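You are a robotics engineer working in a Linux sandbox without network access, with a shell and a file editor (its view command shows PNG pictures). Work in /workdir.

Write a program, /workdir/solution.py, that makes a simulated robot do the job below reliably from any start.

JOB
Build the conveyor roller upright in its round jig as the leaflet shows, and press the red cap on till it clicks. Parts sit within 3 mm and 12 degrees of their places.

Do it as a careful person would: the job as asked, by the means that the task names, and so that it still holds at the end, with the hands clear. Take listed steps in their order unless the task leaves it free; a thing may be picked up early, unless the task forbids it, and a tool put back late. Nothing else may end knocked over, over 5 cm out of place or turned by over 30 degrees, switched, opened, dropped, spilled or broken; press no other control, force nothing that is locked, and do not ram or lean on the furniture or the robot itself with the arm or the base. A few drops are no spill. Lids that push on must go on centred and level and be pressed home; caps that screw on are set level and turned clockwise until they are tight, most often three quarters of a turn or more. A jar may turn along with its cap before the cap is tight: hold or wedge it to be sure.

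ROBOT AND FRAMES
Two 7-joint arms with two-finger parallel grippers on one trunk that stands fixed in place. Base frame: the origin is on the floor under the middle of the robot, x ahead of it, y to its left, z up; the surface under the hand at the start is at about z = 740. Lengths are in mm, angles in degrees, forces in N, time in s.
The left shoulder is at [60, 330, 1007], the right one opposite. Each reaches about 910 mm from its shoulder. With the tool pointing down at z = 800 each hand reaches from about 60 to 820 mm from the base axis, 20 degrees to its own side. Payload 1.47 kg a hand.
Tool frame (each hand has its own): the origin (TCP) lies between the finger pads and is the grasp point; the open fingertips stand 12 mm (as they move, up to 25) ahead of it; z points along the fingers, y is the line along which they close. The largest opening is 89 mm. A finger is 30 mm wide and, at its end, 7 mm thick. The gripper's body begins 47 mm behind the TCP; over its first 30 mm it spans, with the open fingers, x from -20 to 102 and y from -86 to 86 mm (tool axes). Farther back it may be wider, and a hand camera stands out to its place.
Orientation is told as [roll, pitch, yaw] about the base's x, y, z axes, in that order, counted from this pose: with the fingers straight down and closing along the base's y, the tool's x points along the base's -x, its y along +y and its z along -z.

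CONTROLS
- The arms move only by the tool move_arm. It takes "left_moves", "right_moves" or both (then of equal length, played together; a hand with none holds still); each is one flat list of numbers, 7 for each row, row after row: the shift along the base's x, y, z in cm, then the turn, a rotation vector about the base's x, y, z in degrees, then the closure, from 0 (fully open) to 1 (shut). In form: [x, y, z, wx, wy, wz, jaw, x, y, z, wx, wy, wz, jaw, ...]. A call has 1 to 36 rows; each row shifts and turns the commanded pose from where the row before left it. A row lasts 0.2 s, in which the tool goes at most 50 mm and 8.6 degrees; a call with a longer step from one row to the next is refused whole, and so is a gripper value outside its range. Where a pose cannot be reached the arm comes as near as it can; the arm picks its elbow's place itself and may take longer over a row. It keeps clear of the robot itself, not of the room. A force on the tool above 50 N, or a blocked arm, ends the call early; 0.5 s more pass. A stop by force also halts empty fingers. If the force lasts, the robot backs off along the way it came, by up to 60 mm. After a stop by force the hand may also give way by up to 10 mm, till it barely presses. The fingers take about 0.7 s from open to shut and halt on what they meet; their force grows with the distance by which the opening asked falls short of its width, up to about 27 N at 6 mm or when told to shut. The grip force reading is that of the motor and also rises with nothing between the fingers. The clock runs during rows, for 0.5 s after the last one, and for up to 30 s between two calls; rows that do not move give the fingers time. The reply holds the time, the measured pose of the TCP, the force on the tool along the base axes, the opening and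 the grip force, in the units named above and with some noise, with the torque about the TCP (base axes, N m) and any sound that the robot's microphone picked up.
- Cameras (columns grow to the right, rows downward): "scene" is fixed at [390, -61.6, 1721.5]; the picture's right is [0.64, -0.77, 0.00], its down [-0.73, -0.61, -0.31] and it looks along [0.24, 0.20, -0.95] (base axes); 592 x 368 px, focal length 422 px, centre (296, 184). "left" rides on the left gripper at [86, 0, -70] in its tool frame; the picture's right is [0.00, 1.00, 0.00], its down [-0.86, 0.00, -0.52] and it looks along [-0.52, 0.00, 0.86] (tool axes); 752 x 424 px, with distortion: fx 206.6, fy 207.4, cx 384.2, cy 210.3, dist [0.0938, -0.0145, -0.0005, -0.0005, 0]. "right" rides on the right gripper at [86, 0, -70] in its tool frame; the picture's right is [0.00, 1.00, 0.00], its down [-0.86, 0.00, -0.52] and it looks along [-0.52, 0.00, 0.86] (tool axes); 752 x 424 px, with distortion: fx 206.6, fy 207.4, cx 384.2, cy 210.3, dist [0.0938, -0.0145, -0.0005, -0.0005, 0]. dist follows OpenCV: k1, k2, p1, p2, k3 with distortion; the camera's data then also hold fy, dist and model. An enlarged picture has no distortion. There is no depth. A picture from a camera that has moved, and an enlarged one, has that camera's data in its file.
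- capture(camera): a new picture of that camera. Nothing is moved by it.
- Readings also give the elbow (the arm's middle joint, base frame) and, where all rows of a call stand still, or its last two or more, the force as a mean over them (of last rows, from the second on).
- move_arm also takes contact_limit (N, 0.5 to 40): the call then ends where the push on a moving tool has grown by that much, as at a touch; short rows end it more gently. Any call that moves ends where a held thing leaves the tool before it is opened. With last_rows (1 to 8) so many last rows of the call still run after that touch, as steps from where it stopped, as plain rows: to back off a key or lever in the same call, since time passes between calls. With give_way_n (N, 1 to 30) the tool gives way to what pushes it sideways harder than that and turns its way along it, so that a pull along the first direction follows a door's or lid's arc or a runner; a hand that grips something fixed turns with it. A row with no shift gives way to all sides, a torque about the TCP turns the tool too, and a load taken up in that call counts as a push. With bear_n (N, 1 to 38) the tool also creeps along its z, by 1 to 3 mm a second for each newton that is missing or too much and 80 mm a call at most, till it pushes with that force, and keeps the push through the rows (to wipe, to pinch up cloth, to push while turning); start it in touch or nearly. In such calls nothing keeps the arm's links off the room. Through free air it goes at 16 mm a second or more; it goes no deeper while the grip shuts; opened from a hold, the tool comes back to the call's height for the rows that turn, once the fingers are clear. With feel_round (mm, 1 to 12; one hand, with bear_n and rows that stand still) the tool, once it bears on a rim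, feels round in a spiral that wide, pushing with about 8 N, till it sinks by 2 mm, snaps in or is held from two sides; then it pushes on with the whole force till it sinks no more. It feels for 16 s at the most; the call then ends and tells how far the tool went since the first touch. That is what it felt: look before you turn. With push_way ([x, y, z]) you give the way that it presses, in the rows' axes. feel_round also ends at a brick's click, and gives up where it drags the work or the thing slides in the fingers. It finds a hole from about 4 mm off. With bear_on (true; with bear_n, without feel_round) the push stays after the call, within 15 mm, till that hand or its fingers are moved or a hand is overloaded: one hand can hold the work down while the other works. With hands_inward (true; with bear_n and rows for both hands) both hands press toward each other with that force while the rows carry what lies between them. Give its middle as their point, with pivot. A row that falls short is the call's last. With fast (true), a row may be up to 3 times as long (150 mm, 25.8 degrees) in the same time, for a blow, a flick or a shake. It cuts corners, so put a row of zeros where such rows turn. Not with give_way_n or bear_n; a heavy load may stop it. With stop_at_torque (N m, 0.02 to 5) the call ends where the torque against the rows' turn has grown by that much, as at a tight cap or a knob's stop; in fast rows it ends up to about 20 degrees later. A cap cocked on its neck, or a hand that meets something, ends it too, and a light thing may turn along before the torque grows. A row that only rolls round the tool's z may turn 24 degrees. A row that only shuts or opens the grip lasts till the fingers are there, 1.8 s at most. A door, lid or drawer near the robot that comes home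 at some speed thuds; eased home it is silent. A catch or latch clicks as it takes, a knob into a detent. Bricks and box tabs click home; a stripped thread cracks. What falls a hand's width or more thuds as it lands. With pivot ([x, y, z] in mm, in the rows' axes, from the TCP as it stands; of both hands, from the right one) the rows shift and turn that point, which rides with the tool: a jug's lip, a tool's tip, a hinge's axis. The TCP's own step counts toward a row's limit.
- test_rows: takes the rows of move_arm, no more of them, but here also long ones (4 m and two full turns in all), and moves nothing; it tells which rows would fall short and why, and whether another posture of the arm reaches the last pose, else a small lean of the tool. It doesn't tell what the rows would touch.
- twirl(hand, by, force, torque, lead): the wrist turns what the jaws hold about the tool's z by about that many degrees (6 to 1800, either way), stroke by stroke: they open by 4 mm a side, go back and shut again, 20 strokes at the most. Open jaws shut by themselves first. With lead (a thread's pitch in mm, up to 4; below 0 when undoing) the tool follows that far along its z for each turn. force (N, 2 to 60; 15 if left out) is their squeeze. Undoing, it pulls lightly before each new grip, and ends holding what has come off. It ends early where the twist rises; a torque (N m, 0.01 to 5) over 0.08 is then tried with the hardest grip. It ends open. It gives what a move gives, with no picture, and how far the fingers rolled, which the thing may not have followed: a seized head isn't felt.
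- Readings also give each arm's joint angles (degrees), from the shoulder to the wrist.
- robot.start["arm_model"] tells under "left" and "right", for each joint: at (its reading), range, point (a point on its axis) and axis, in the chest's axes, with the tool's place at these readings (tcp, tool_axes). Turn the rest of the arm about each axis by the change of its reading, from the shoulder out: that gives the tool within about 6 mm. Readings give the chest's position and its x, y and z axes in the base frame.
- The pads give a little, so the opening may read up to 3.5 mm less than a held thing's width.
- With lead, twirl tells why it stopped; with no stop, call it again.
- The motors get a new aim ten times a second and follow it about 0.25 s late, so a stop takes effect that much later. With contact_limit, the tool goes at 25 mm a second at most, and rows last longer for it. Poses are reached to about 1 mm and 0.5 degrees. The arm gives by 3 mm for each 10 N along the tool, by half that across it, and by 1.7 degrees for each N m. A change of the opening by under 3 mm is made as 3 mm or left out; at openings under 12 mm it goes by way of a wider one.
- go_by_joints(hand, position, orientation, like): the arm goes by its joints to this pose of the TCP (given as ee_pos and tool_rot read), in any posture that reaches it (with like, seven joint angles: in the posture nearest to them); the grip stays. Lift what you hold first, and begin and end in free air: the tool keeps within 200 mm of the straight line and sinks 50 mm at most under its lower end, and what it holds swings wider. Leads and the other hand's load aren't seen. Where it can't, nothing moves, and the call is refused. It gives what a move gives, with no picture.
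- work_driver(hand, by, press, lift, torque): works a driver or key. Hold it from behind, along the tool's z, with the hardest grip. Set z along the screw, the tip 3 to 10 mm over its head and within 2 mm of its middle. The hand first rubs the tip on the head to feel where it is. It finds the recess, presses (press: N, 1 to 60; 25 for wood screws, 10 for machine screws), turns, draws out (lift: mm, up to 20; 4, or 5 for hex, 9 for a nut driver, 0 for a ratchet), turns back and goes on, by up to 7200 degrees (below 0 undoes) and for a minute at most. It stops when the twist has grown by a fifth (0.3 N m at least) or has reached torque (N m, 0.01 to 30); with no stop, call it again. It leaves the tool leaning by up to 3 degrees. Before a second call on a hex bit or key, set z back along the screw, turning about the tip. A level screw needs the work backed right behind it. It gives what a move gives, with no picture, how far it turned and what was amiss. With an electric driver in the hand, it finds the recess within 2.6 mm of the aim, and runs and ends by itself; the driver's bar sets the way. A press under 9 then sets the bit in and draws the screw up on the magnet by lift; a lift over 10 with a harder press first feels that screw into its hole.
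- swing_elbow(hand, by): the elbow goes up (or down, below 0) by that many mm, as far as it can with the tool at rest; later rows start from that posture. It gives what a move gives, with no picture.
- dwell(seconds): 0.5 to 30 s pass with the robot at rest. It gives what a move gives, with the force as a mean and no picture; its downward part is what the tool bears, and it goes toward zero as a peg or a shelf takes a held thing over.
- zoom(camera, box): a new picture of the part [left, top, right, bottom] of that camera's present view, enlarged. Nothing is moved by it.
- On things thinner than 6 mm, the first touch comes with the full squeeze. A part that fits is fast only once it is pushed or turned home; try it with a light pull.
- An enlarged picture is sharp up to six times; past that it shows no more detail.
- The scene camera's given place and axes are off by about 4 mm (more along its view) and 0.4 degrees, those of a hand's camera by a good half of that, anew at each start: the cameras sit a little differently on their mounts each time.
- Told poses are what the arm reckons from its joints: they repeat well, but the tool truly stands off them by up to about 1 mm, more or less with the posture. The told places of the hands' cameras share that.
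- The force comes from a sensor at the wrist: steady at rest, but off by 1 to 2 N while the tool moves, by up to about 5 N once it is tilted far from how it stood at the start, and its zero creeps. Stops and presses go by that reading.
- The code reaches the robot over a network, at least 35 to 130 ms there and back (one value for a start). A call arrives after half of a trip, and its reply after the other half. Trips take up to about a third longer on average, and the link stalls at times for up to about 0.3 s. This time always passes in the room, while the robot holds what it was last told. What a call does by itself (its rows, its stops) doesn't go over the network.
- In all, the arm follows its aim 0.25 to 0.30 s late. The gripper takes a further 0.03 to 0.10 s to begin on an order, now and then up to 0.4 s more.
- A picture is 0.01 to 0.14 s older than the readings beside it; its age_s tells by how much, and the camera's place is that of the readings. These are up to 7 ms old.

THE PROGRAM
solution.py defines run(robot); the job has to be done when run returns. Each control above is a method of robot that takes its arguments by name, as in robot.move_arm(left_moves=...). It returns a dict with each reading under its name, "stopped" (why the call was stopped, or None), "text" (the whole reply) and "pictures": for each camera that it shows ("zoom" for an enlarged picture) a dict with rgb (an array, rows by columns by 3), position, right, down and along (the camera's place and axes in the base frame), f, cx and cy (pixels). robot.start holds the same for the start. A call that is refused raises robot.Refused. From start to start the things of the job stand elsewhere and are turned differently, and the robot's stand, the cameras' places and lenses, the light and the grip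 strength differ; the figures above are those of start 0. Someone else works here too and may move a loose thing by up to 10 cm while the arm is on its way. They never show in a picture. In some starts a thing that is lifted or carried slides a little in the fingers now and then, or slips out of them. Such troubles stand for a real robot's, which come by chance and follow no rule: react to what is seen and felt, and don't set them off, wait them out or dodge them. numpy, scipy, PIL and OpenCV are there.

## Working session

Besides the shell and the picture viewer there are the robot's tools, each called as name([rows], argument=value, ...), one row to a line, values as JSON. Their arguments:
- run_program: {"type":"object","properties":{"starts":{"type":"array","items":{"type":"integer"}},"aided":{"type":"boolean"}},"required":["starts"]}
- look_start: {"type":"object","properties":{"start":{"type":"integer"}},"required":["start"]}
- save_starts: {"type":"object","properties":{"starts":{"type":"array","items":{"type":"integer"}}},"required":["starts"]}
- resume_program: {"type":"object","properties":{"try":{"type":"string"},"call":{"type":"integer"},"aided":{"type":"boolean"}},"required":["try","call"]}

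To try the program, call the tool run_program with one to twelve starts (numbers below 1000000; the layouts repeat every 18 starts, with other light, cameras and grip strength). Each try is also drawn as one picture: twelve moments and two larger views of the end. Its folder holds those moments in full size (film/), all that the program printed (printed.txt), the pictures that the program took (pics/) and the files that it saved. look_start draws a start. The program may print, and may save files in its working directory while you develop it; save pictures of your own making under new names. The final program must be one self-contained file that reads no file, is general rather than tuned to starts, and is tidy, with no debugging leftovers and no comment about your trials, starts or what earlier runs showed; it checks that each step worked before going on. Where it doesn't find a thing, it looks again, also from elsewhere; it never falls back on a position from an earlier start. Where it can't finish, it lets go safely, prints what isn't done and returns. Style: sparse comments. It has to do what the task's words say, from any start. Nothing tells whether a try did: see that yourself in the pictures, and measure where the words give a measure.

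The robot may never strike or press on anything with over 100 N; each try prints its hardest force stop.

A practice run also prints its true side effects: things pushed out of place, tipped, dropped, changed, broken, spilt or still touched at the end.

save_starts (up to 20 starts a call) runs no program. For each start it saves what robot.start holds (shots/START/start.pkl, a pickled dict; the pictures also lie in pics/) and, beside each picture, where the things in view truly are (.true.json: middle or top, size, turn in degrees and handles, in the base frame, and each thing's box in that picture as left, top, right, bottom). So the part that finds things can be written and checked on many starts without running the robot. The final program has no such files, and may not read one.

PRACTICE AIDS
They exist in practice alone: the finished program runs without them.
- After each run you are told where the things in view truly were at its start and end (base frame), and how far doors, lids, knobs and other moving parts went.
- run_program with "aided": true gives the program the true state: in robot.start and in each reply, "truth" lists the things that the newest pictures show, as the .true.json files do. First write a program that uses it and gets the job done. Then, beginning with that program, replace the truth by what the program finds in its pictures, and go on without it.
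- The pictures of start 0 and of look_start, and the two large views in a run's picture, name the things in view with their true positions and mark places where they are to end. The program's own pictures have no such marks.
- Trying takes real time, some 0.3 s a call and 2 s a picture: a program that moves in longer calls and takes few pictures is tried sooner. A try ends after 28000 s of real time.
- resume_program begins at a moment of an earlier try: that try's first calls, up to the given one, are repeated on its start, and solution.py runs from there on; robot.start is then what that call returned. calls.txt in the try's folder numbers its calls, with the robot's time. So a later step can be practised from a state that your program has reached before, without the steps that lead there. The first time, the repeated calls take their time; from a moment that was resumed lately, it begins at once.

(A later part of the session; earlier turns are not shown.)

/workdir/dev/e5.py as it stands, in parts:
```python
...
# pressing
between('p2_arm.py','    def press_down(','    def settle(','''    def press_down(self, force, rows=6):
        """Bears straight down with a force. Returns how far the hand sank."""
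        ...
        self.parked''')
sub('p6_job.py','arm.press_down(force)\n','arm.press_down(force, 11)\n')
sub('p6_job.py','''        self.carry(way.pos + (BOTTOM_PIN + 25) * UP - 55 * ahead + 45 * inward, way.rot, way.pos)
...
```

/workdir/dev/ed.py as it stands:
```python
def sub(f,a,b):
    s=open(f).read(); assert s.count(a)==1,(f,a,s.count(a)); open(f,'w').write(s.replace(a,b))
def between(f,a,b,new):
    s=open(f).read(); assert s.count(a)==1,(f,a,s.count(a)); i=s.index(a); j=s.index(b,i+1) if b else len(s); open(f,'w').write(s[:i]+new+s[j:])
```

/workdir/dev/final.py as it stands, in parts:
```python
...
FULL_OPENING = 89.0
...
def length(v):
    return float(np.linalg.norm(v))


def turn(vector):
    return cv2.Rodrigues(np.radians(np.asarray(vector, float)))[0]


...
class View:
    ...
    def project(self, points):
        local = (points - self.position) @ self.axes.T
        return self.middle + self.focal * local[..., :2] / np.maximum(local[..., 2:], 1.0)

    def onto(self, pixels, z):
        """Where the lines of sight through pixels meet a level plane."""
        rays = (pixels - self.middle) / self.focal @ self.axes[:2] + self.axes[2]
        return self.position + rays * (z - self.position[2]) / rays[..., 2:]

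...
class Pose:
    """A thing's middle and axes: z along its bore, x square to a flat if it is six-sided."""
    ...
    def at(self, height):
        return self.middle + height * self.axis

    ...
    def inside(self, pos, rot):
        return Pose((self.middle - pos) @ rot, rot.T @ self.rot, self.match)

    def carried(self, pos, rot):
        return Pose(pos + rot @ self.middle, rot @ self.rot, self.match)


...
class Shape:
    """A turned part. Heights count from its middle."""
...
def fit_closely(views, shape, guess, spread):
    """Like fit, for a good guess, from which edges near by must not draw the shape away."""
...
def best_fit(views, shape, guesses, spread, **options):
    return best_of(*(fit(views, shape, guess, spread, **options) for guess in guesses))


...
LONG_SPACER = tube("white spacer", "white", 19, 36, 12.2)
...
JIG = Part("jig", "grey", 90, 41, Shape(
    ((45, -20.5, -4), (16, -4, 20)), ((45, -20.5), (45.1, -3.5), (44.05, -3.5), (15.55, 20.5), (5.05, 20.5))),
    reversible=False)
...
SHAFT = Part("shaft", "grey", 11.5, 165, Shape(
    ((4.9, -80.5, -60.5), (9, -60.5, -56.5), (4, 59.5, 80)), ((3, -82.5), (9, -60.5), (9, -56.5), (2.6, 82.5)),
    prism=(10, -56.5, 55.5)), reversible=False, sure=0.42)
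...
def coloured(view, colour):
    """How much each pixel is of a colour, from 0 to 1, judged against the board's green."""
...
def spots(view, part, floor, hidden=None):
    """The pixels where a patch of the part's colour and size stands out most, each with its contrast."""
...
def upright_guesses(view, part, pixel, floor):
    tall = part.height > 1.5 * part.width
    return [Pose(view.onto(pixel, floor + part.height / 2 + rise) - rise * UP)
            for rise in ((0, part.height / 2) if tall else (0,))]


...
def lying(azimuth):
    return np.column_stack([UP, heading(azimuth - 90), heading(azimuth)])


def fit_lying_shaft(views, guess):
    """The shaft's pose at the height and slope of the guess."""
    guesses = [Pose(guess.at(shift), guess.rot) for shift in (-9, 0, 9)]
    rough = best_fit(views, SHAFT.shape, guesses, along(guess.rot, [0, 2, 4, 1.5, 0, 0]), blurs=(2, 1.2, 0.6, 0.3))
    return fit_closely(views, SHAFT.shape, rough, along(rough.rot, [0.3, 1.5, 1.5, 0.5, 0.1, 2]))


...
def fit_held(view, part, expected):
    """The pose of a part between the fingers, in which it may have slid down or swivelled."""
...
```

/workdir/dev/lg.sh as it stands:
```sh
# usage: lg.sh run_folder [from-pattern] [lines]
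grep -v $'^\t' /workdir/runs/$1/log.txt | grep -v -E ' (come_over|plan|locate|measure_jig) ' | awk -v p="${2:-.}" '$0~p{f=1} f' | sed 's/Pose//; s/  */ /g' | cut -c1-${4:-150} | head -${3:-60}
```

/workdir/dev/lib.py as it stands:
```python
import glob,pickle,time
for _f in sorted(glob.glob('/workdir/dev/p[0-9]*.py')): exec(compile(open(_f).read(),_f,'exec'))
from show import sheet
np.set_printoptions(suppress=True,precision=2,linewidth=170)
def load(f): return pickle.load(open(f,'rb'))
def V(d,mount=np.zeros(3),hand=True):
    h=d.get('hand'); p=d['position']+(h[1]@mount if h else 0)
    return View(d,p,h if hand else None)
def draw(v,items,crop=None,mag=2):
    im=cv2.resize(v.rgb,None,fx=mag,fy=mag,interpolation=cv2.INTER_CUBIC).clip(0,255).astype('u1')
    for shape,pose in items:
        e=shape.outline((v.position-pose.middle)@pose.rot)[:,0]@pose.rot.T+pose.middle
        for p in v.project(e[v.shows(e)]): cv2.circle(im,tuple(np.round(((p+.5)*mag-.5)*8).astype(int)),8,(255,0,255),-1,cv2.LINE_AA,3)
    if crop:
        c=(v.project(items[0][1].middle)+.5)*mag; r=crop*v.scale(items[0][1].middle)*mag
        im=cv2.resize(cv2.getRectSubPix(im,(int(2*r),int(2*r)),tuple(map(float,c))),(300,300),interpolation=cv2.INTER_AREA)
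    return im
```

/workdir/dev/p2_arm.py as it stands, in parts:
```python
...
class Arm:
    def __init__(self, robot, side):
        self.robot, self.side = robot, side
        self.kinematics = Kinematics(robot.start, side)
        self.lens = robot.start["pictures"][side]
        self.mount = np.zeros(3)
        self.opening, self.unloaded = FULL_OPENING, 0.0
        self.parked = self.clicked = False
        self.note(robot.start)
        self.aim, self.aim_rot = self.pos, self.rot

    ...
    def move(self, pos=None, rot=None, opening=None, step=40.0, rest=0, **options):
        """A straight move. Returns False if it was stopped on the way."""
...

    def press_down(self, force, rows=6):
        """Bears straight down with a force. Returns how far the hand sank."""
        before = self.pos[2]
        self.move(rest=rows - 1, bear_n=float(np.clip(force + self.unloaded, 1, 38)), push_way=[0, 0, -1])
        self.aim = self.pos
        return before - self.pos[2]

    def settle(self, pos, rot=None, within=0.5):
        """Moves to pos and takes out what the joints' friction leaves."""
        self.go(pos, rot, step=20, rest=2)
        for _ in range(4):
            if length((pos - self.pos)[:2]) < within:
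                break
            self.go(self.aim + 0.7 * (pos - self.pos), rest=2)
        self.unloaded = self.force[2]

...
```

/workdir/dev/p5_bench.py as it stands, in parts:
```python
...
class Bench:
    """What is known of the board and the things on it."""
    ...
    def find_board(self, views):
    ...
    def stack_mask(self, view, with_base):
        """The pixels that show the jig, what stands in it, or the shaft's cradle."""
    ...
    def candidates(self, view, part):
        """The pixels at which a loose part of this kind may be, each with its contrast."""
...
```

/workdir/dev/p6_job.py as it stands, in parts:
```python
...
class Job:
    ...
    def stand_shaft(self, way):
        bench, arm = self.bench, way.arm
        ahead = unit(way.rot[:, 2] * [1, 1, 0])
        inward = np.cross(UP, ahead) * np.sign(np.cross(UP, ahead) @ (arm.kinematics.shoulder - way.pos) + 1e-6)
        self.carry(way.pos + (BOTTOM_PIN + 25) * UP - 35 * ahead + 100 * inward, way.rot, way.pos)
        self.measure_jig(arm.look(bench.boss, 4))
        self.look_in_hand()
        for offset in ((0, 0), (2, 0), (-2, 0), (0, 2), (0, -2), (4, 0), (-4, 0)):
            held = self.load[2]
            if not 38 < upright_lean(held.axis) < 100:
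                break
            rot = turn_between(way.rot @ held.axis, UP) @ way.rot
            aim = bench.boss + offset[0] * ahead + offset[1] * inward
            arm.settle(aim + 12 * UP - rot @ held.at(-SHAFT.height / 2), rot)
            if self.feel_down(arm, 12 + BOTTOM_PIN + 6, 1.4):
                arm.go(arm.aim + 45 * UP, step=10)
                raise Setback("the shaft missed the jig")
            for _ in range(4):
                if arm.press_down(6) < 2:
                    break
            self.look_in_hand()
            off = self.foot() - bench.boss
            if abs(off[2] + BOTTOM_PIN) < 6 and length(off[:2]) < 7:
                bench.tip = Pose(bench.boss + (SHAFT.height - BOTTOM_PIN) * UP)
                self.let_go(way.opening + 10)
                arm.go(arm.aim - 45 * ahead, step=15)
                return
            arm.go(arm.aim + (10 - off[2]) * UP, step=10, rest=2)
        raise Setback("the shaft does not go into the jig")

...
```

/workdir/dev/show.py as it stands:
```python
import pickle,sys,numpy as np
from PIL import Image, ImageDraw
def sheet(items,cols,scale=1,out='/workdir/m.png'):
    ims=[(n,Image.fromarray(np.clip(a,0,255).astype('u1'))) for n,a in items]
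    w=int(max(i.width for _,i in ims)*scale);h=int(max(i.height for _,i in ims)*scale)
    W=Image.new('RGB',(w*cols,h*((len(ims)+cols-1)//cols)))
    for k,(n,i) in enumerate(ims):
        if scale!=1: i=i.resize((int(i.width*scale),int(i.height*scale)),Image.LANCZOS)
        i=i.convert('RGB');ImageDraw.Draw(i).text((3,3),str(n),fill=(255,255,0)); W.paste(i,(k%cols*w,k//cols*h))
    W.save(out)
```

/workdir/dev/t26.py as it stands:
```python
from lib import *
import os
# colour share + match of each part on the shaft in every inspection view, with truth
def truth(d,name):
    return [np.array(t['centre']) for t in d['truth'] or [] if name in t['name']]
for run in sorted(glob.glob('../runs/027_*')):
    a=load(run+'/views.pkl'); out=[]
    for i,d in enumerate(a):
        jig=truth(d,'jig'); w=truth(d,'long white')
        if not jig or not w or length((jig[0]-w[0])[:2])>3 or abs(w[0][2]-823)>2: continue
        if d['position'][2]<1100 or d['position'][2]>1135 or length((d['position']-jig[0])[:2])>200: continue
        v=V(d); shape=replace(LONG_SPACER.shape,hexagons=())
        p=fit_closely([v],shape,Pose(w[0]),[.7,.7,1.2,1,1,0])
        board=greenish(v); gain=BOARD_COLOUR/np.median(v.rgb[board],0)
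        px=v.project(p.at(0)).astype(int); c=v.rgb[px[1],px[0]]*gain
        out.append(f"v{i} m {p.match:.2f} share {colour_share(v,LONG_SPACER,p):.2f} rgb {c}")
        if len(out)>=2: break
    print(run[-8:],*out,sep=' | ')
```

View /workdir/m.png

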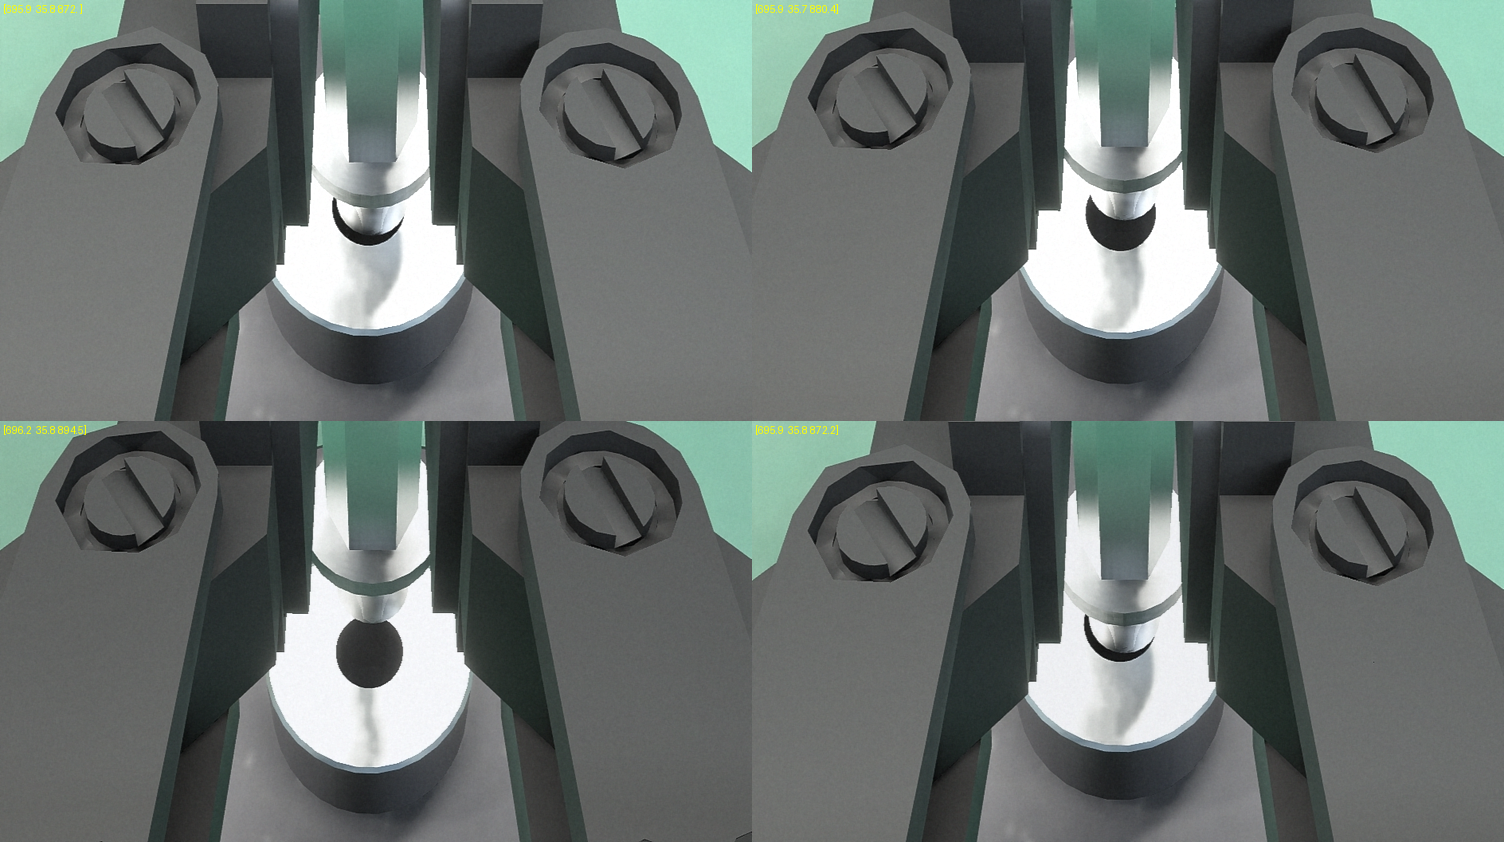

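```bash
cd /workdir/dev; cat > t28.py <<'E'
from lib import *
a=load('../runs/028_start18/views.pkl')
JIG_TOP=Shape(JIG.shape.barrels[1:], JIG.shape.rings[3:])
FOOT=Shape(SHAFT.shape.barrels[:2], ((4.9,-80.5),)+SHAFT.shape.rings[1:3])
ims=[]
b=load('../runs/027_start18/views.pkl')[12]; vb=V(b)
pos,rot,_=vb.hand
held=Pose(np.array([.7,0,14.8]), turn([0,-78.1,0])@turn([180,0,0])); held=Pose(held.middle, rot.T)
held=fit_held(vb,SHAFT,held.carried(pos,rot)).inside(pos,rot); print(held.middle,held.match, held.carried(pos,rot).at(-82.5))
for d in a:
    v=V(d,np.array([2.4,.4,-4.0])); pos,rot,_=v.hand
    jig=fit_closely([v],JIG_TOP,Pose(np.array([709.4,31,765.7])),[1.5,1.5,0,0,0,0])
    g=held.carried(pos,rot)
    sh=fit_closely([v],FOOT,g,[1,1,0,0,0,0])
    sh3=fit_closely([v],FOOT,g,[1,1,1,0,0,0])
    print(jig.middle,round(jig.match,2),'| foot',g.at(-82.5),sh.at(-82.5),round(sh.match,2),sh3.at(-82.5),'off',(sh.at(-82.5)-jig.middle)[:2])
    ims.append(('',draw(v,[(JIG_TOP,jig),(FOOT,sh)])[100:748,500:1000]))
sheet(ims,4,0.75)
E
python3 t28.py && echo ok
```

```text
[ 0.63  0.08 14.85] 0.46365524992832774 [709.64  30.49 786.86]
[709.66  31.54 765.7 ] 0.34 | foot [709.61  30.69 787.06] [709.74  30.91 787.06] 0.37 [709.66  30.93 787.29] off [ 0.08 -0.63]
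[709.54  31.49 765.7 ] 0.42 | foot [709.44  30.64 795.43] [709.54  30.83 795.43] 0.44 [709.38  30.9  795.91] off [-0.   -0.65]
[709.7   31.55 765.7 ] 0.53 | foot [709.71  30.71 809.53] [709.81  30.85 809.53] 0.45 [709.57  30.96 810.23] off [ 0.11 -0.7 ]
[709.7  31.7 765.7] 0.36 | foot [709.41  30.75 787.22] [709.49  30.94 787.22] 0.37 [709.38  31.   787.54] off [-0.22 -0.76]
ok
```

View /workdir/m.png

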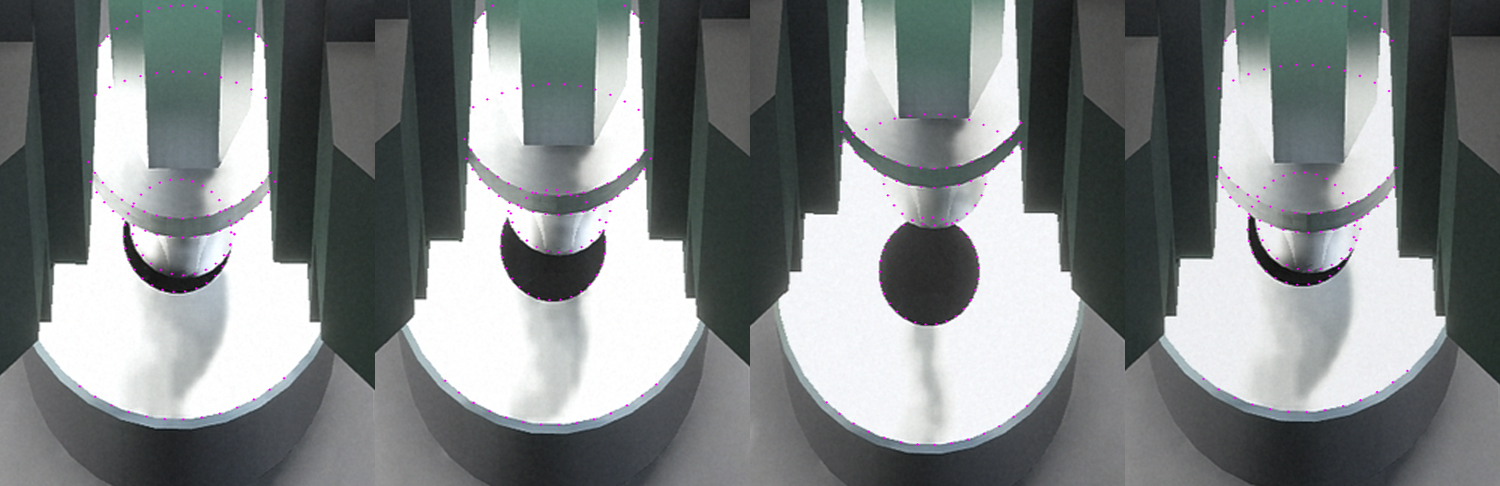

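```bash
cd /workdir; cat > solution.py <<'E'
import numpy as np
def run(robot):
    def show(n,r):
        t=[x for x in r.get('truth') or [] if 'shaft' in x['name'] or 'jig' in x['name']]
        print(n,r['t'],r['left_ee_pos'],'F',r.get('left_mean force',r['left_force']),r['left_torque'],str(r['stopped'])[:60],[(x['centre'],x.get('tilt')) for x in t])
    def mv(n,row,k,**o): r=robot.move_arm(left_moves=(row+[0,0,0,1])*k,**o); show(n,r); return r
    mv('rest',[0,0,0],3)
    for f in (8,11,14,18,22):
        r=mv(f'bear{f}',[0,0,0],8,bear_n=f,push_way=[0,0,-1])
        if r['left_ee_pos'][2]<866: break
    mv('rest',[0,0,0],3)
E
```

```text
(no output)
```

resume_program(try="027_start18", call=67, aided=true)

```text
start 18: the program ran to its end; ended at 131 s after 6 calls; force stops 0; side effects: roller shaft is still touched; picture: runs/029_start18/film.png
truly, at the start (base frame, mm): round roller jig middle [709.0, 32.0, 766.0], turned -38.0 degrees; six-sided roller shaft middle [600.0, -11.0, 767.0], turned -100.0 degrees; black conveyor wheel middle [588.0, 185.0, 753.0], turned 178.0 degrees; long white spacer middle [561.0, 131.0, 764.0], turned -30.0 degrees; black conveyor wheel middle [668.0, 326.0, 753.0], turned -9.0 degrees; short blue spacer middle [560.0, -2.0, 757.0], turned -66.0 degrees; black conveyor wheel middle [724.0, 240.0, 753.0], turned -76.0 degrees; orange drive gear middle [698.0, -197.0, 754.0], turned -39.0 degrees; yellow bearing bush middle [643.0, -101.0, 753.0], turned 134.0 degrees; red retaining cap middle [541.0, -271.0, 753.0], turned -119.0 degrees; blue resist-coated plate middle [222.0, 610.0, 1052.0], turned -90.0 degrees; plate cassette middle [140.0, 610.0, 979.0], turned -90.0 degrees
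truly, at the end (base frame, mm): round roller jig middle [709.0, 32.0, 766.0], turned -38.0 degrees; six-sided roller shaft middle [710.0, 31.0, 848.0], turned -20.0 degrees; black conveyor wheel middle [588.0, 185.0, 753.0], turned 178.0 degrees; long white spacer middle [561.0, 131.0, 764.0], turned -30.0 degrees; black conveyor wheel middle [668.0, 326.0, 753.0], turned -9.0 degrees; short blue spacer middle [560.0, -2.0, 757.0], turned -66.0 degrees; black conveyor wheel middle [724.0, 240.0, 753.0], turned -76.0 degrees; orange drive gear middle [698.0, -197.0, 754.0], turned -39.0 degrees; yellow bearing bush middle [643.0, -101.0, 753.0], turned 134.0 degrees; red retaining cap middle [541.0, -271.0, 753.0], turned -119.0 degrees; roller kit board middle [675.0, -10.0, 754.0], turned -90.0 degrees; conveyor roller leaflet middle [977.0, 103.0, 873.0], turned -90.0 degrees
rest 121.0 [695.9, 35.8, 872.1] F [-1.9, 1.14, 4.37] [0.13, 0.2, 0.0] None [([709.0, 32.0, 766.0], 0), ([710.0, 31.0, 869.0], 0)]
bear8 123.2 [695.8, 35.9, 871.9] F [-2.9, 1.62, 6.56] [0.16, 0.26, 0.0] None [([709.0, 32.0, 766.0], 0), ([710.0, 31.0, 869.0], 0)]
bear11 125.4 [696.3, 35.8, 871.6] F [-4.06, 2.23, 9.41] [0.22, 0.3, 0.04] None [([709.0, 32.0, 766.0], 0), ([710.0, 31.0, 869.0], 0)]
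bear14 127.7 [696.4, 35.6, 871.2] F [-4.17, 2.7, 12.04] [0.22, 0.26, 0.04] None [([709.0, 32.0, 766.0], 0), ([710.0, 31.0, 868.0], 0)]
bear18 129.9 [696.0, 36.1, 849.8] F [-3.2, 2.14, 8.42] [0.17, 0.29, 0.0] None [([709.0, 32.0, 766.0], 0), ([709.0, 31.0, 848.0], 0)]
rest 131.1 [696.1, 36.1, 849.7] F [-5.68, 3.77, 11.13] [0.17, 0.26, 0.02] None [([709.0, 32.0, 766.0], 0), ([710.0, 31.0, 848.0], 0)]
```

```bash
cd /workdir/dev; cat > e8.py <<'E'
from ed import *
between('p2_arm.py', '    def press_down(', '    def settle(', '''    def press_down(self, force, rows=6, aside=0.0):
        """Bears straight down with a force. Returns how far the hand sank."""
        before, force = self.pos[2], float(np.clip(force + self.unloaded[2], 1, 38))
        self.move(self.aim + aside, rest=rows - 1, bear_n=force, push_way=[0, 0, -1])
        self.aim = self.pos
        return before - self.pos[2]

    def ease_in(self):
        """Presses a held pin into the hole under it, giving way where the hole's edge pushes it aside."""
        push = np.zeros(3)
        for _ in range(9):
            sunk = self.press_down(7, aside=push / max(5, length(push) / 0.7))
            push = (self.force - self.unloaded) * [1, 1, 0]
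            if sunk < 2 and length(push) < 1.2:
                break

''')
sub('p2_arm.py', 'self.unloaded = self.force[2]', 'self.unloaded = self.force')
sub('p2_arm.py', '''        self.mount = np.zeros(3)
        self.opening, self.unloaded = FULL_OPENING, 0.0
''', '''        self.mount, self.unloaded = np.zeros(3), np.zeros(3)
        self.opening = FULL_OPENING
''')
sub('p6_job.py', '''            for _ in range(4):
                if arm.press_down(6) < 2:
                    break
''', '''            arm.ease_in()
''')
sub('p6_job.py', '((0, 0), (2, 0), (-2, 0), (0, 2), (0, -2), (4, 0), (-4, 0))', '((0, 0), (-2.5, 0), (2.5, 0), (0, 2.5), (0, -2.5), (-5, 0), (5, 0))')
E
python3 e8.py; sed -i 's/        v=V(d); shape/        v=V(d)\n        if not v.shows(w[0][None])[0]: continue\n        shape/' t26.py; python3 t26.py
```

```text
7_start1 | v26 m 0.72 share 0.48 rgb [0.59 0.61 0.59] | v33 m 0.27 share 0.00 rgb [0.26 0.25 0.24]
_start18 | v42 m 0.72 share 0.39 rgb [0.58 0.62 0.6 ] | v49 m 0.22 share 0.00 rgb [0.25 0.24 0.24]
_start19 | v26 m 0.71 share 0.38 rgb [0.56 0.6  0.58] | v33 m 0.24 share 0.00 rgb [0.26 0.26 0.25]
7_start2 | v26 m 0.72 share 0.47 rgb [0.58 0.62 0.6 ] | v33 m 0.23 share 0.00 rgb [0.26 0.25 0.25]
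_start20 | v29 m 0.71 share 0.31 rgb [0.52 0.56 0.55] | v36 m 0.22 share 0.00 rgb [0.27 0.26 0.27]
_start21 | v26 m 0.70 share 0.36 rgb [0.59 0.64 0.61] | v33 m 0.25 share 0.00 rgb [0.27 0.27 0.26]
_start22 | v51 m 0.70 share 0.40 rgb [0.62 0.65 0.63] | v61 m 0.25 share 0.00 rgb [0.24 0.23 0.23]
_start23 | v40 m 0.73 share 0.36 rgb [0.57 0.62 0.6 ] | v47 m 0.23 share 0.00 rgb [0.27 0.27 0.26]
_start24 | v42 m 0.70 share 0.35 rgb [0.55 0.61 0.58] | v49 m 0.21 share 0.00 rgb [0.26 0.26 0.26]
_start25 | v26 m 0.74 share 0.16 rgb [0.46 0.52 0.5 ] | v27 m 0.75 share 0.16 rgb [0.45 0.51 0.51]
```

```bash
cd /workdir/dev; sh lg.sh 027_start22 'left the tool' 36 170; grep -n 'left the tool' ../runs/027_start*/log.txt | grep '#' | cut -c1-130; sh lg.sh 027_start23 'add shaft' 22 150
```

```text
 859.9 1169 #475 right [710.6, 66.1, 896.5] F [-1.1, -0.5, -1.9] w 0.0 stopped in row 1 (right hand): the held thing left the tool; the comma
 859.9 1169 thread !! Setback('the right hand was stopped: stopped in row 1 (right hand): the held thing left the tool; the commanded pose is now the measured one') 
 859.9 1169 free_hands
 863.9 1172 survey
 876.8 1182 survey !! Setback('the jig is not in sight') 
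 876.8 1182 free_hands
 876.8 1182 survey
 889.2 1193 survey !! Setback('the jig is not in sight') 
 889.2 1193 free_hands
 889.2 1193 survey
 909.5 1210 take_stock -> board [573.9, -308.5] [876.5, 389.4] 746.1
 909.5 1210 add red cap True
 916.9 1217 approach red cap ([715.5, 70.2, 753.0] tilt 0.3@-110 spin 0.0 m 0.65)
 921.4 1224 approach -> [([715.8, 70.0, 753.1] tilt 0.0@-77 spin 0.0 m 0.94), Reach(right [709.0, 66.0, 775.0] az 30 lean 47 cost 4)] 
 921.4 1224 pick red cap ([715.8, 70.0, 753.1] tilt 0.0@-77 spin 0.0 m 0.94) Reach(right [709.0, 66.0, 775.0] az 30 lean 47 cost 4)
 926.6 1228 refine -> ([716.9, 70.3, 753.1] tilt 0.0@-10 spin 0.0 m 0.95) 
 940.9 1246 pick -> ([716.9, 70.3, 753.1] tilt 0.0@-10 spin 0.0 m 0.95) 
 940.9 1247 look_in_hand -> view102 held [-10.7, 0.1, 20.7] lean 46.8 roll 0.0 m 0.83 w 15.6
 940.9 1247 way_on -> Reach(right [641.0, -246.0, 950.0] az 10 lean 47 cost 3) 
 940.9 1247 thread Reach(right [641.0, -246.0, 950.0] az 10 lean 47 cost 3)
 946.4 1255 look_in_hand -> view103 held [-10.4, 0.1, 20.5] lean 46.8 roll 0.0 m 0.78 w 15.6
 946.4 1256 measure_tip -> True ([649.7, -244.0, 930.0] tilt 0.0@0 spin 23.1 m 0.82) v104
 953.4 1268 slide_down -> True foot 923.4 seat 921.0
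 963.7 1278 inspect -> ([650.0, -243.9, 928.9] tilt 0.1@27 spin 23.1 m 0.74) 
 963.7 1278 press_cap ([650.0, -243.9, 928.9] tilt 0.1@27 spin 23.1 m 0.74)
 966.5 1280 #541 right [659.2, -241.2, 1011.4] F [-1.1, 0.2, -0.3] w 88.9 None
 968.2 1281 #542 right [659.3, -241.4, 1011.6] F [-0.92, 0.33, -0.51] w 0.0 None
 969.9 1282 #543 right [659.5, -241.5, 970.3] F [-0.6, -0.26, -0.53] w 0.0 None
 972.6 1288 #544 right [659.9, -241.0, 964.3] F [-0.2, -0.7, 0.4] w 0.0 stopped in row 11 (right hand): the force on the tool changed by as mu
 975.5 1304 #545 right [661.8, -240.5, 962.2] F [-1.62, -0.5, 11.44] w 0.0 None heard: snap
 977.2 1310 #546 right [659.6, -241.0, 976.0] F [-0.5, -0.1, -0.3] w 0.0 None
 983.4 1315 inspect -> ([649.8, -244.4, 928.0] tilt 0.3@-20 spin 23.1 m 0.74) 
 983.4 1315 free_hands
../runs/027_start1/log.txt:152: 466.3  648       #272 right [566.1, -180.6, 823.9] F [-0.5, -2.5, -0.2] w 0.0 stopped in row 6 (ri
../runs/027_start2/log.txt:156: 457.7  626       #269 right [517.9, -126.2, 810.6] F [-0.21, 0.32, -0.25] w 0.0 stopped in row 6 (
../runs/027_start20/log.txt:114: 365.4  536       #216 right [728.6, -222.9, 819.7] F [0.0, -0.2, 0.0] w 0.0 stopped in row 5 (rig
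../runs/027_start22/log.txt:281: 859.9 1169       #475 right [710.6, 66.1, 896.5] F [-1.1, -0.5, -1.9] w 0.0 stopped in row 1 (rig
../runs/027_start23/log.txt:161: 472.5  683       #246 right [646.7, -19.9, 927.8] F [-0.6, -1.1, -0.4] w 0.0 stopped in row 6 (ri
 53.6 121 add shaft False
 53.6 121 approach shaft ([549.9, -7.0, 760.2] tilt 90.0@-89 spin 2.0 m 0.33)
 76.0 153 free_hands
 76.0 153 survey
 91.6 186 take_stock -> board [475.3, -358.6] [775.2, 339.7] 746.1
 91.6 186 add shaft True
 112.2 202 approach shaft ([550.4, -7.1, 760.1] tilt 90.0@-90 spin 0.2 m 0.36)
 119.6 217 free_hands
 119.6 217 survey
 134.0 246 take_stock -> board [474.1, -359.3] [775.1, 339.1] 746.1
 134.0 246 add shaft True
 156.3 262 approach shaft ([550.1, -31.5, 760.1] tilt 90.0@90 spin 59.0 m 0.30)
 171.7 278 approach -> [([550.2, -9.5, 760.2] tilt 90.0@-89 spin 0.9 m 0.32), Reach(left [550.0, -16.0, 776.0] az 271 lean -22 cost 70)] 
 171.7 278 pick shaft ([550.2, -9.5, 760.2] tilt 90.0@-89 spin 0.9 m 0.32) Reach(left [550.0, -16.0, 776.0] az 271 lean -22 cost 70)
 174.5 292 refine -> ([550.4, -11.2, 766.7] tilt 90.0@-90 spin 3.6 m 0.46) 
 195.1 308 pick -> ([550.4, -11.2, 766.7] tilt 90.0@-90 spin 3.6 m 0.46) 
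 195.1 310 look_in_hand -> view19 held [-0.7, -0.0, 18.8] lean 68.0 roll -0.0 m 0.52 w 11.5
 195.1 310 way_on -> Reach(left [636.0, 58.0, 855.0] az 330 lean 68 cost 7) 
 195.1 310 stand_shaft Reach(left [636.0, 58.0, 855.0] az 330 lean 68 cost 7)
 200.9 319 look_in_hand -> view21 held [-1.3, -0.1, 18.8] lean 68.7 roll -0.0 m 0.46 w 11.5
 213.2 338 look_in_hand -> view22 held [-1.3, -0.0, 19.3] lean 68.7 roll -0.0 m 0.42 w 11.5
 223.0 354 look_in_hand -> view23 held [-1.4, 0.0, 20.1] lean 68.7 roll -0.0 m 0.43 w 11.5
```

```bash
cd /workdir/dev; grep -h -E 'locate' ../runs/027_start*/log.txt | grep -E 'tilt (89|90|91)\.[0-9]@.* m 0\.[0-4]|shaft' | cut -c1-130; cat > t28.py <<'E'
from lib import *
a=load('../runs/027_start23/views.pkl')
ims=[]
for i,d in enumerate(a[:18]):
    if 70<d['t']<80 or 115<d['t']<122 or 160<d['t']<172:
        v=V(d); print(i,d['t'],v.position)
        for z in (753,760,767):
            ps=[fit_lying_shaft([v],Pose(v.onto(v.project(np.array([550,-11,767.])),z),lying(az))) for az in (-90,90)]
            print(z,[round(p.match,2) for p in ps])
        ims.append((str(i),draw(v,[(SHAFT.shape,ps[0])],mag=1)))
sheet(ims[:2],2,1.0)
E
python3 t28.py && echo ok
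```

```text
  74.7  158    locate -> Pose([549.5, -9.6, 760.0] tilt 90.0@-90 spin 59.5 m 0.33) 
  68.4  134    locate -> Pose([599.5, -9.3, 759.2] tilt 90.0@-90 spin 1.7 m 0.34) 
 241.1  401    locate -> Pose([565.8, -147.9, 759.2] tilt 90.0@70 spin 39.6 m 0.38) 
  73.8  141    locate -> Pose([549.6, -9.7, 760.1] tilt 90.0@-90 spin 1.6 m 0.35) 
  73.7  146    locate -> Pose([550.1, -9.9, 760.3] tilt 90.0@-90 spin 59.3 m 0.31) 
  71.6  141    locate -> Pose([550.4, -10.2, 759.5] tilt 90.0@-90 spin 0.4 m 0.31) 
  77.4  140    locate -> Pose([600.2, -10.4, 760.2] tilt 90.0@-90 spin 59.7 m 0.35) 
  82.7  163    locate -> Pose([650.8, 40.8, 759.5] tilt 89.8@-90 spin 46.9 m 0.31) 
 255.5  423    locate -> Pose([670.4, 152.2, 759.6] tilt 90.0@-0 spin 30.1 m 0.36) 
 416.0  650    locate -> Pose([591.8, 378.7, 756.0] tilt 90.0@0 spin 30.0 m 0.45) 
  76.0  153    locate !! Setback('the shaft is not where it was seen') 
 119.6  217    locate !! Setback('the shaft is not where it was seen') 
 163.6  273    locate -> Pose([550.2, -9.5, 760.2] tilt 90.0@-89 spin 0.9 m 0.32) 
  72.3  127    locate -> Pose([550.6, -13.5, 759.6] tilt 89.9@-90 spin 6.2 m 0.30) 
 250.9  403    locate -> Pose([621.9, -97.0, 759.5] tilt 90.1@80 spin 50.9 m 0.32) 
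  76.0  130    locate -> Pose([601.1, -8.9, 759.8] tilt 90.0@-90 spin 59.8 m 0.36) 
7 76.0 [ 557.13  -10.04 1073.78]
753 [0.25, 0.21]
760 [0.27, 0.23]
767 [0.31, 0.27]
12 119.6 [ 557.34   -9.88 1073.41]
753 [0.26, 0.26]
760 [0.28, 0.23]
767 [0.31, 0.26]
17 163.6 [ 556.82  -34.54 1073.39]
753 [0.3, 0.24]
760 [0.32, 0.27]
767 [0.35, 0.28]
ok
```

View /workdir/m.png

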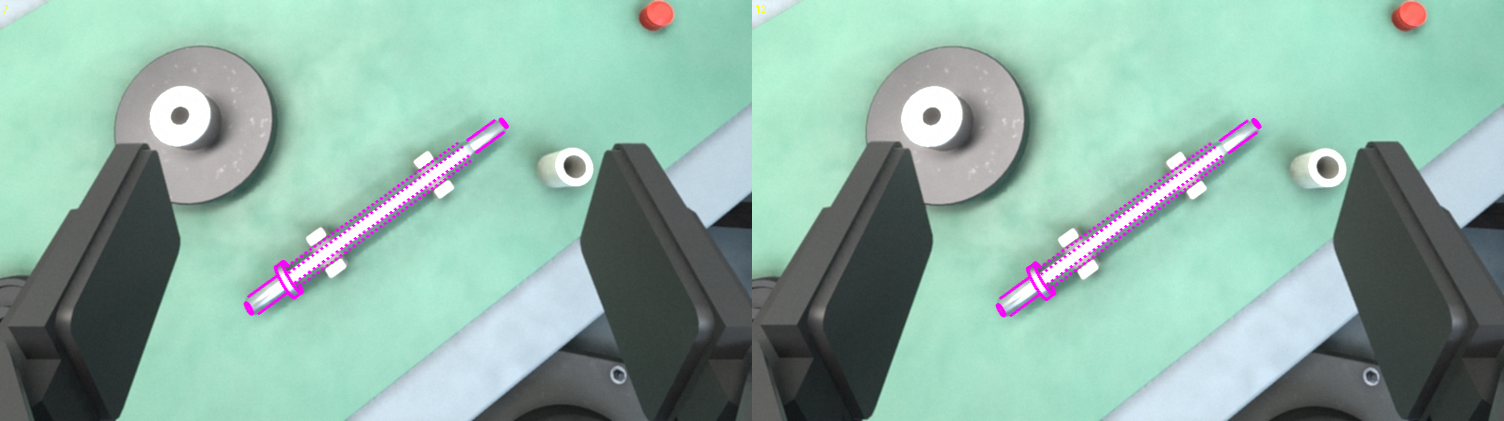

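```bash
cd /workdir/dev; awk '$1>395 && $1<480 || /^\t/' ../runs/027_start22/log.txt | grep -v come_over | grep -E -v 'black|gear|bush|cap|blue|shaft' | sed 's/Pose//; s/  */ /g' | cut -c1-170 | head -40; cat > t28.py <<'E'
from lib import *
a=load('../runs/027_start22/views.pkl')
ims=[(f"{i} t{d['t']:.0f}",d['rgb']) for i,d in enumerate(a) if 215<d['t']<225 or 410<d['t']<417 or 28<d['t']<50 and d['position'][2]>1150]
print([n for n,_ in ims])
sheet(ims[:6],2,0.9)
E
python3 t28.py && echo ok
```

```text
		white spacer ([589.7, 300.9, 762.8] tilt 5.1@13 spin 59.9 m 0.47)
		white spacer ([591.5, 358.0, 763.2] tilt 12.9@-37 spin 1.0 m 0.32)
 399.0 623 slide_down -> True foot 798.2 seat 791.5
 408.9 632 measure_jig -> ([649.9, -245.8, 767.0] tilt 0.0@0 spin 0.0 m 0.57) v38
 408.9 634 inspect -> ([648.8, -244.8, 796.4] tilt 0.8@-3 spin 22.2 m 0.47) 
 408.9 634 add white spacer False
 408.9 634 approach white spacer ([591.5, 358.0, 764.1] tilt 12.9@-37 spin 1.0 m 0.32)
 408.9 635 plan -> Reach(left [588.0, 358.0, 773.0] az 360 lean 62 cost 64) 
 416.0 650 locate -> ([591.8, 378.7, 756.0] tilt 90.0@0 spin 30.0 m 0.45) 
 416.0 650 plan -> Reach(left [596.0, 379.0, 776.0] az 0 lean -22 cost 67) 
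 424.1 654 approach -> [([591.8, 378.7, 756.0] tilt 90.0@0 spin 30.0 m 0.45), Reach(left [596.0, 379.0, 776.0] az 0 lean -22 cost 67)] 
 424.1 654 pick white spacer ([591.8, 378.7, 756.0] tilt 90.0@0 spin 30.0 m 0.45) Reach(left [596.0, 379.0, 776.0] az 0 lean -22 cost 67)
 427.4 657 refine !! Setback('the white spacer is no longer under the hand') 
 427.4 657 free_hands
 430.8 660 survey
 439.5 671 take_stock -> board [574.3, -309.1] [876.9, 389.4] 746.5
		white spacer ([792.7, -255.4, 764.3] tilt 0.8@148 spin 0.0 m 0.72)
 439.5 671 add white spacer True
 445.7 676 measure_jig -> ([649.9, -245.8, 767.0] tilt 0.0@0 spin 0.0 m 0.57) v44
 450.4 681 measure_jig -> ([648.4, -244.4, 767.0] tilt 0.0@0 spin 0.0 m 0.57) v45
 450.4 681 approach white spacer ([792.7, -255.4, 764.3] tilt 0.8@148 spin 0.0 m 0.72)
 450.4 681 plan -> Reach(right [787.0, -259.0, 776.0] az 30 lean 47 cost 40) 
 456.2 687 locate -> ([793.9, -254.9, 764.5] tilt 0.0@-39 spin 60.0 m 0.84) 
 456.2 687 plan -> Reach(right [788.0, -258.0, 776.0] az 30 lean 47 cost 34) 
 456.2 687 approach -> [([793.9, -254.9, 764.5] tilt 0.0@-39 spin 60.0 m 0.84), Reach(right [788.0, -258.0, 776.0] az 30 lean 47 cost 34)] 
 456.2 687 pick white spacer ([793.9, -254.9, 764.5] tilt 0.0@-39 spin 60.0 m 0.84) Reach(right [788.0, -258.0, 776.0] az 30 lean 47 cost 34)
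 460.3 692 refine -> ([795.5, -254.8, 764.5] tilt 0.0@141 spin 60.0 m 0.86) 
 474.8 707 pick -> ([795.5, -254.8, 764.5] tilt 0.0@141 spin 60.0 m 0.86) 
 474.8 708 look_in_hand -> view48 held [-2.7, -0.1, 11.9] lean 47.0 roll 0.0 m 0.70 w 18.5
 474.8 708 way_on -> Reach(right [642.0, -246.0, 833.0] az 10 lean 47 cost 3) 
 474.8 708 thread Reach(right [642.0, -246.0, 833.0] az 10 lean 47 cost 3)
 479.4 715 look_in_hand -> view49 held [-2.7, -0.1, 11.9] lean 47.0 roll 0.0 m 0.62 w 18.5
 479.4 716 measure_tip -> True ([649.5, -244.1, 930.5] tilt 0.0@0 spin 20.5 m 0.55) v50
['4 t44', '19 t217', '20 t224', '39 t416', '40 t416']
ok
```

View /workdir/m.png

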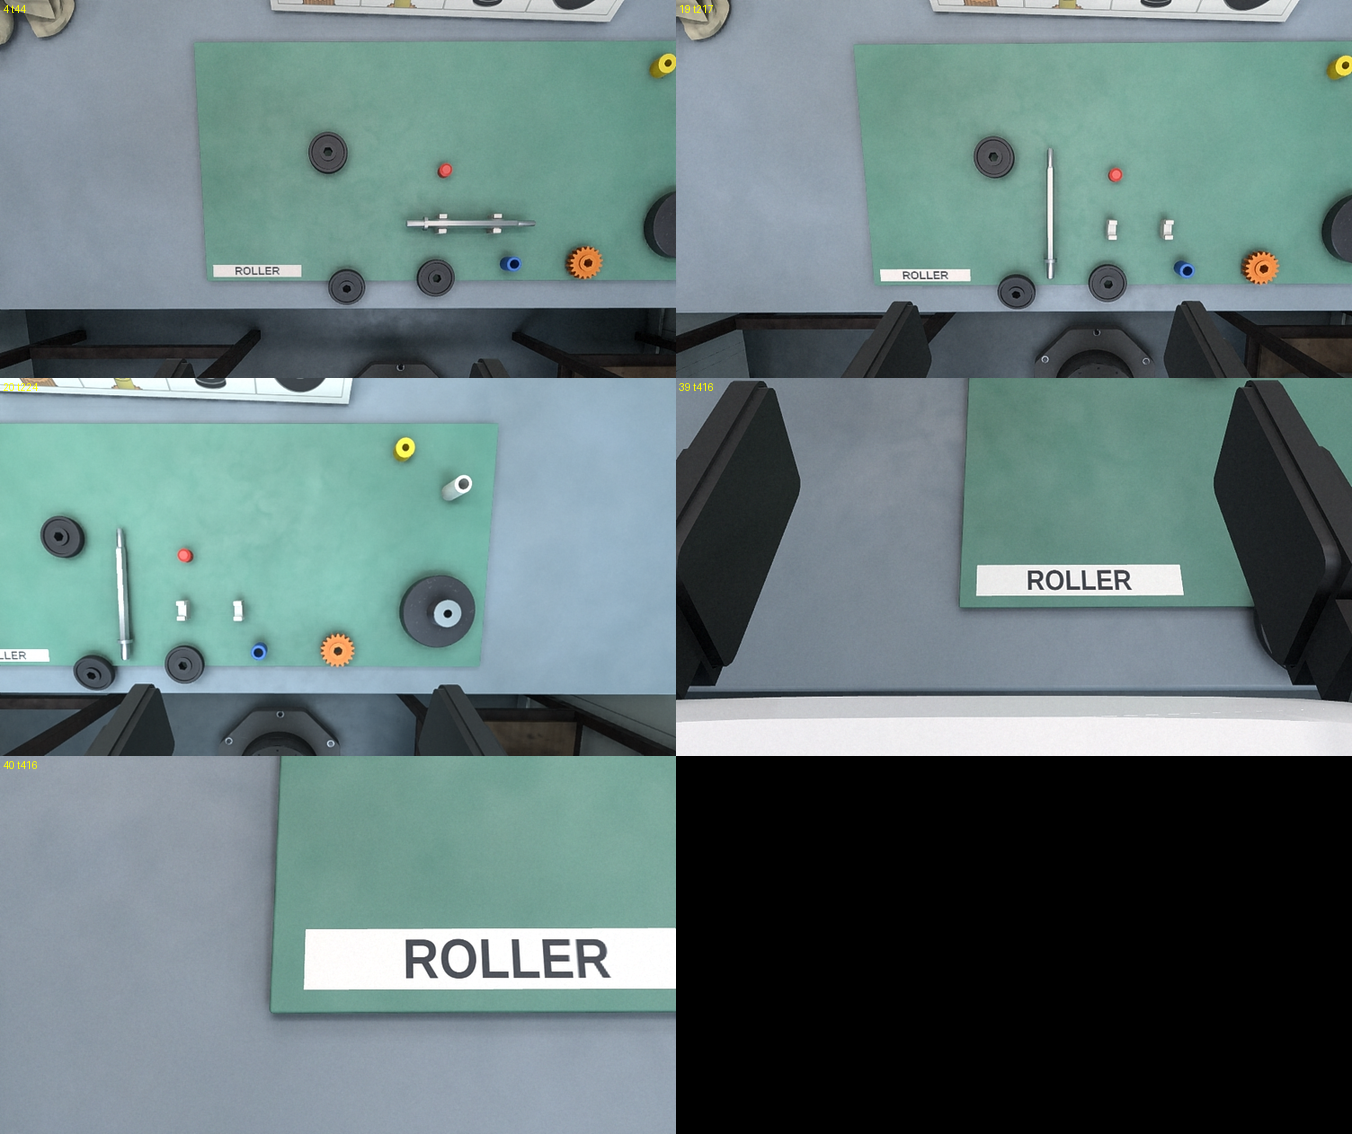

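```bash
cd /workdir/dev; cat > t28.py <<'E'
from lib import *
for run in sorted(glob.glob('../runs/027_*')):
    a=load(run+'/views.pkl')
    b=Bench(); idx=[i for i,d in enumerate(a[:8]) if d['position'][2]>1150 and d['f']<500 and d['t']>25]
    vs=[V(a[i]) for i in idx[:2]]; b.find_board(vs)
    tr={t['name']:np.array(t['centre']) for i in idx for t in a[i]['truth']}
    b.jig=Pose(tr['round roller jig']); w=tr['long white spacer']
    out=[]
    for v in vs:
        for contrast,pixel in b.candidates(v,LONG_SPACER):
            p=best_fit([v],LONG_SPACER.shape,upright_guesses(v,LONG_SPACER,pixel,b.top),[3,3,1,3,3,0])
            out.append((p.match+contrast,p.match,contrast,length((p.middle-w)[:2])))
    out.sort(reverse=True)
    print(run[-8:],' | '.join(f"{m:.2f}+{c:.2f} d{d:.0f}" for _,m,c,d in out[:5]), '|| real', [f"{m:.2f}+{c:.2f} d{d:.0f}" for _,m,c,d in out if d<40])
E
python3 t28.py
```

```text
7_start1 0.63+0.43 d1 | 0.65+0.32 d1 | 0.46+0.32 d262 | 0.35+0.39 d233 | 0.35+0.38 d303 || real ['0.63+0.43 d1', '0.65+0.32 d1']
_start18 0.61+0.40 d3 | 0.62+0.38 d1 | 0.36+0.39 d87 | 0.42+0.33 d129 | 0.34+0.37 d182 || real ['0.61+0.40 d3', '0.62+0.38 d1']
_start19 0.61+0.41 d2 | 0.61+0.34 d1 | 0.36+0.41 d232 | 0.33+0.39 d303 | 0.23+0.44 d132 || real ['0.61+0.41 d2', '0.61+0.34 d1']
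7_start2 0.70+0.34 d2 | 0.63+0.33 d2 | 0.41+0.32 d473 | 0.28+0.44 d264 | 0.33+0.39 d531 || real ['0.70+0.34 d2', '0.63+0.33 d2']
_start20 0.68+0.36 d4 | 0.65+0.23 d1 | 0.37+0.40 d446 | 0.32+0.37 d532 | 0.25+0.44 d252 || real ['0.68+0.36 d4', '0.65+0.23 d1']
_start21 0.61+0.32 d1 | 0.60+0.21 d4 | 0.27+0.44 d128 | 0.32+0.39 d379 | 0.27+0.43 d276 || real ['0.61+0.32 d1', '0.60+0.21 d4']
_start22 0.47+0.29 d592 | 0.34+0.40 d649 | 0.36+0.37 d561 | 0.22+0.44 d361 | 0.26+0.40 d561 || real []
_start23 0.63+0.32 d3 | 0.53+0.33 d357 | 0.57+0.22 d0 | 0.38+0.40 d327 | 0.24+0.44 d133 || real ['0.63+0.32 d3', '0.57+0.22 d0']
_start24 0.66+0.30 d4 | 0.64+0.30 d3 | 0.43+0.32 d416 | 0.35+0.39 d388 | 0.29+0.44 d216 || real ['0.66+0.30 d4', '0.64+0.30 d3']
_start25 0.69+0.30 d3 | 0.51+0.38 d530 | 0.54+0.30 d2 | 0.36+0.41 d572 | 0.36+0.36 d526 || real ['0.69+0.30 d3', '0.54+0.30 d2']
```

```bash
cd /workdir/dev; cat > t28.py <<'E'
from lib import *
a=load('../runs/027_start22/views.pkl'); b=Bench(); ims=[]
b.find_board([V(a[4]),V(a[5])]); b.jig=Pose(np.array([649,-244,766.5]))
for i in (5,20):
    v=V(a[i]); px=v.project(np.array([795,-255,770.]))
    sp=spots(v,LONG_SPACER,746,b.stack_mask(v,False))
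    print(i,px,len(sp),[(k,round(c,2),p) for k,(c,p) in enumerate(sp) if length(p-px)<25],[round(c,2) for c,_ in sp[:32]])
    print([(round(c,2),np.round(v.onto(p,753)[:2])) for c,p in b.candidates(v,LONG_SPACER)])
    m=(coloured(v,'white')*255).astype('u1'); ims+= [('',v.rgb.astype('u1')),('',np.dstack([m]*3))]
sheet(ims[:2],2,0.9)
E
python3 t28.py && echo ok
```

```text
5 [491.12 112.61] 17 [(14, 0.19, array([491., 117.]))] [0.4, 0.4, 0.37, 0.29, 0.24, 0.24, 0.23, 0.22, 0.22, 0.22, 0.21, 0.2, 0.2, 0.2, 0.19, 0.18, 0.13]
[(0.4, array([649.,   9.])), (0.4, array([649.,  81.])), (0.37, array([588., 266.])), (0.29, array([589., 314.])), (0.24, array([899., -52.])), (0.23, array([898., -88.])), (0.22, array([910., 206.])), (0.22, array([901.,  41.])), (0.22, array([907., 151.])), (0.21, array([ 900., -121.]))]
20 [510.2  118.71] 19 [(15, 0.18, array([509., 122.]))] [0.34, 0.32, 0.3, 0.28, 0.22, 0.22, 0.22, 0.21, 0.2, 0.2, 0.2, 0.2, 0.19, 0.18, 0.18, 0.18, 0.18, 0.18, 0.13]
[(0.34, array([590., 265.])), (0.32, array([649.,  79.])), (0.3, array([648.,   8.])), (0.22, array([901., -49.])), (0.22, array([900., -92.])), (0.21, array([911., 207.])), (0.2, array([905.,  51.])), (0.2, array([909., 151.])), (0.2, array([903.,  11.])), (0.19, array([716., 154.]))]
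ok
```

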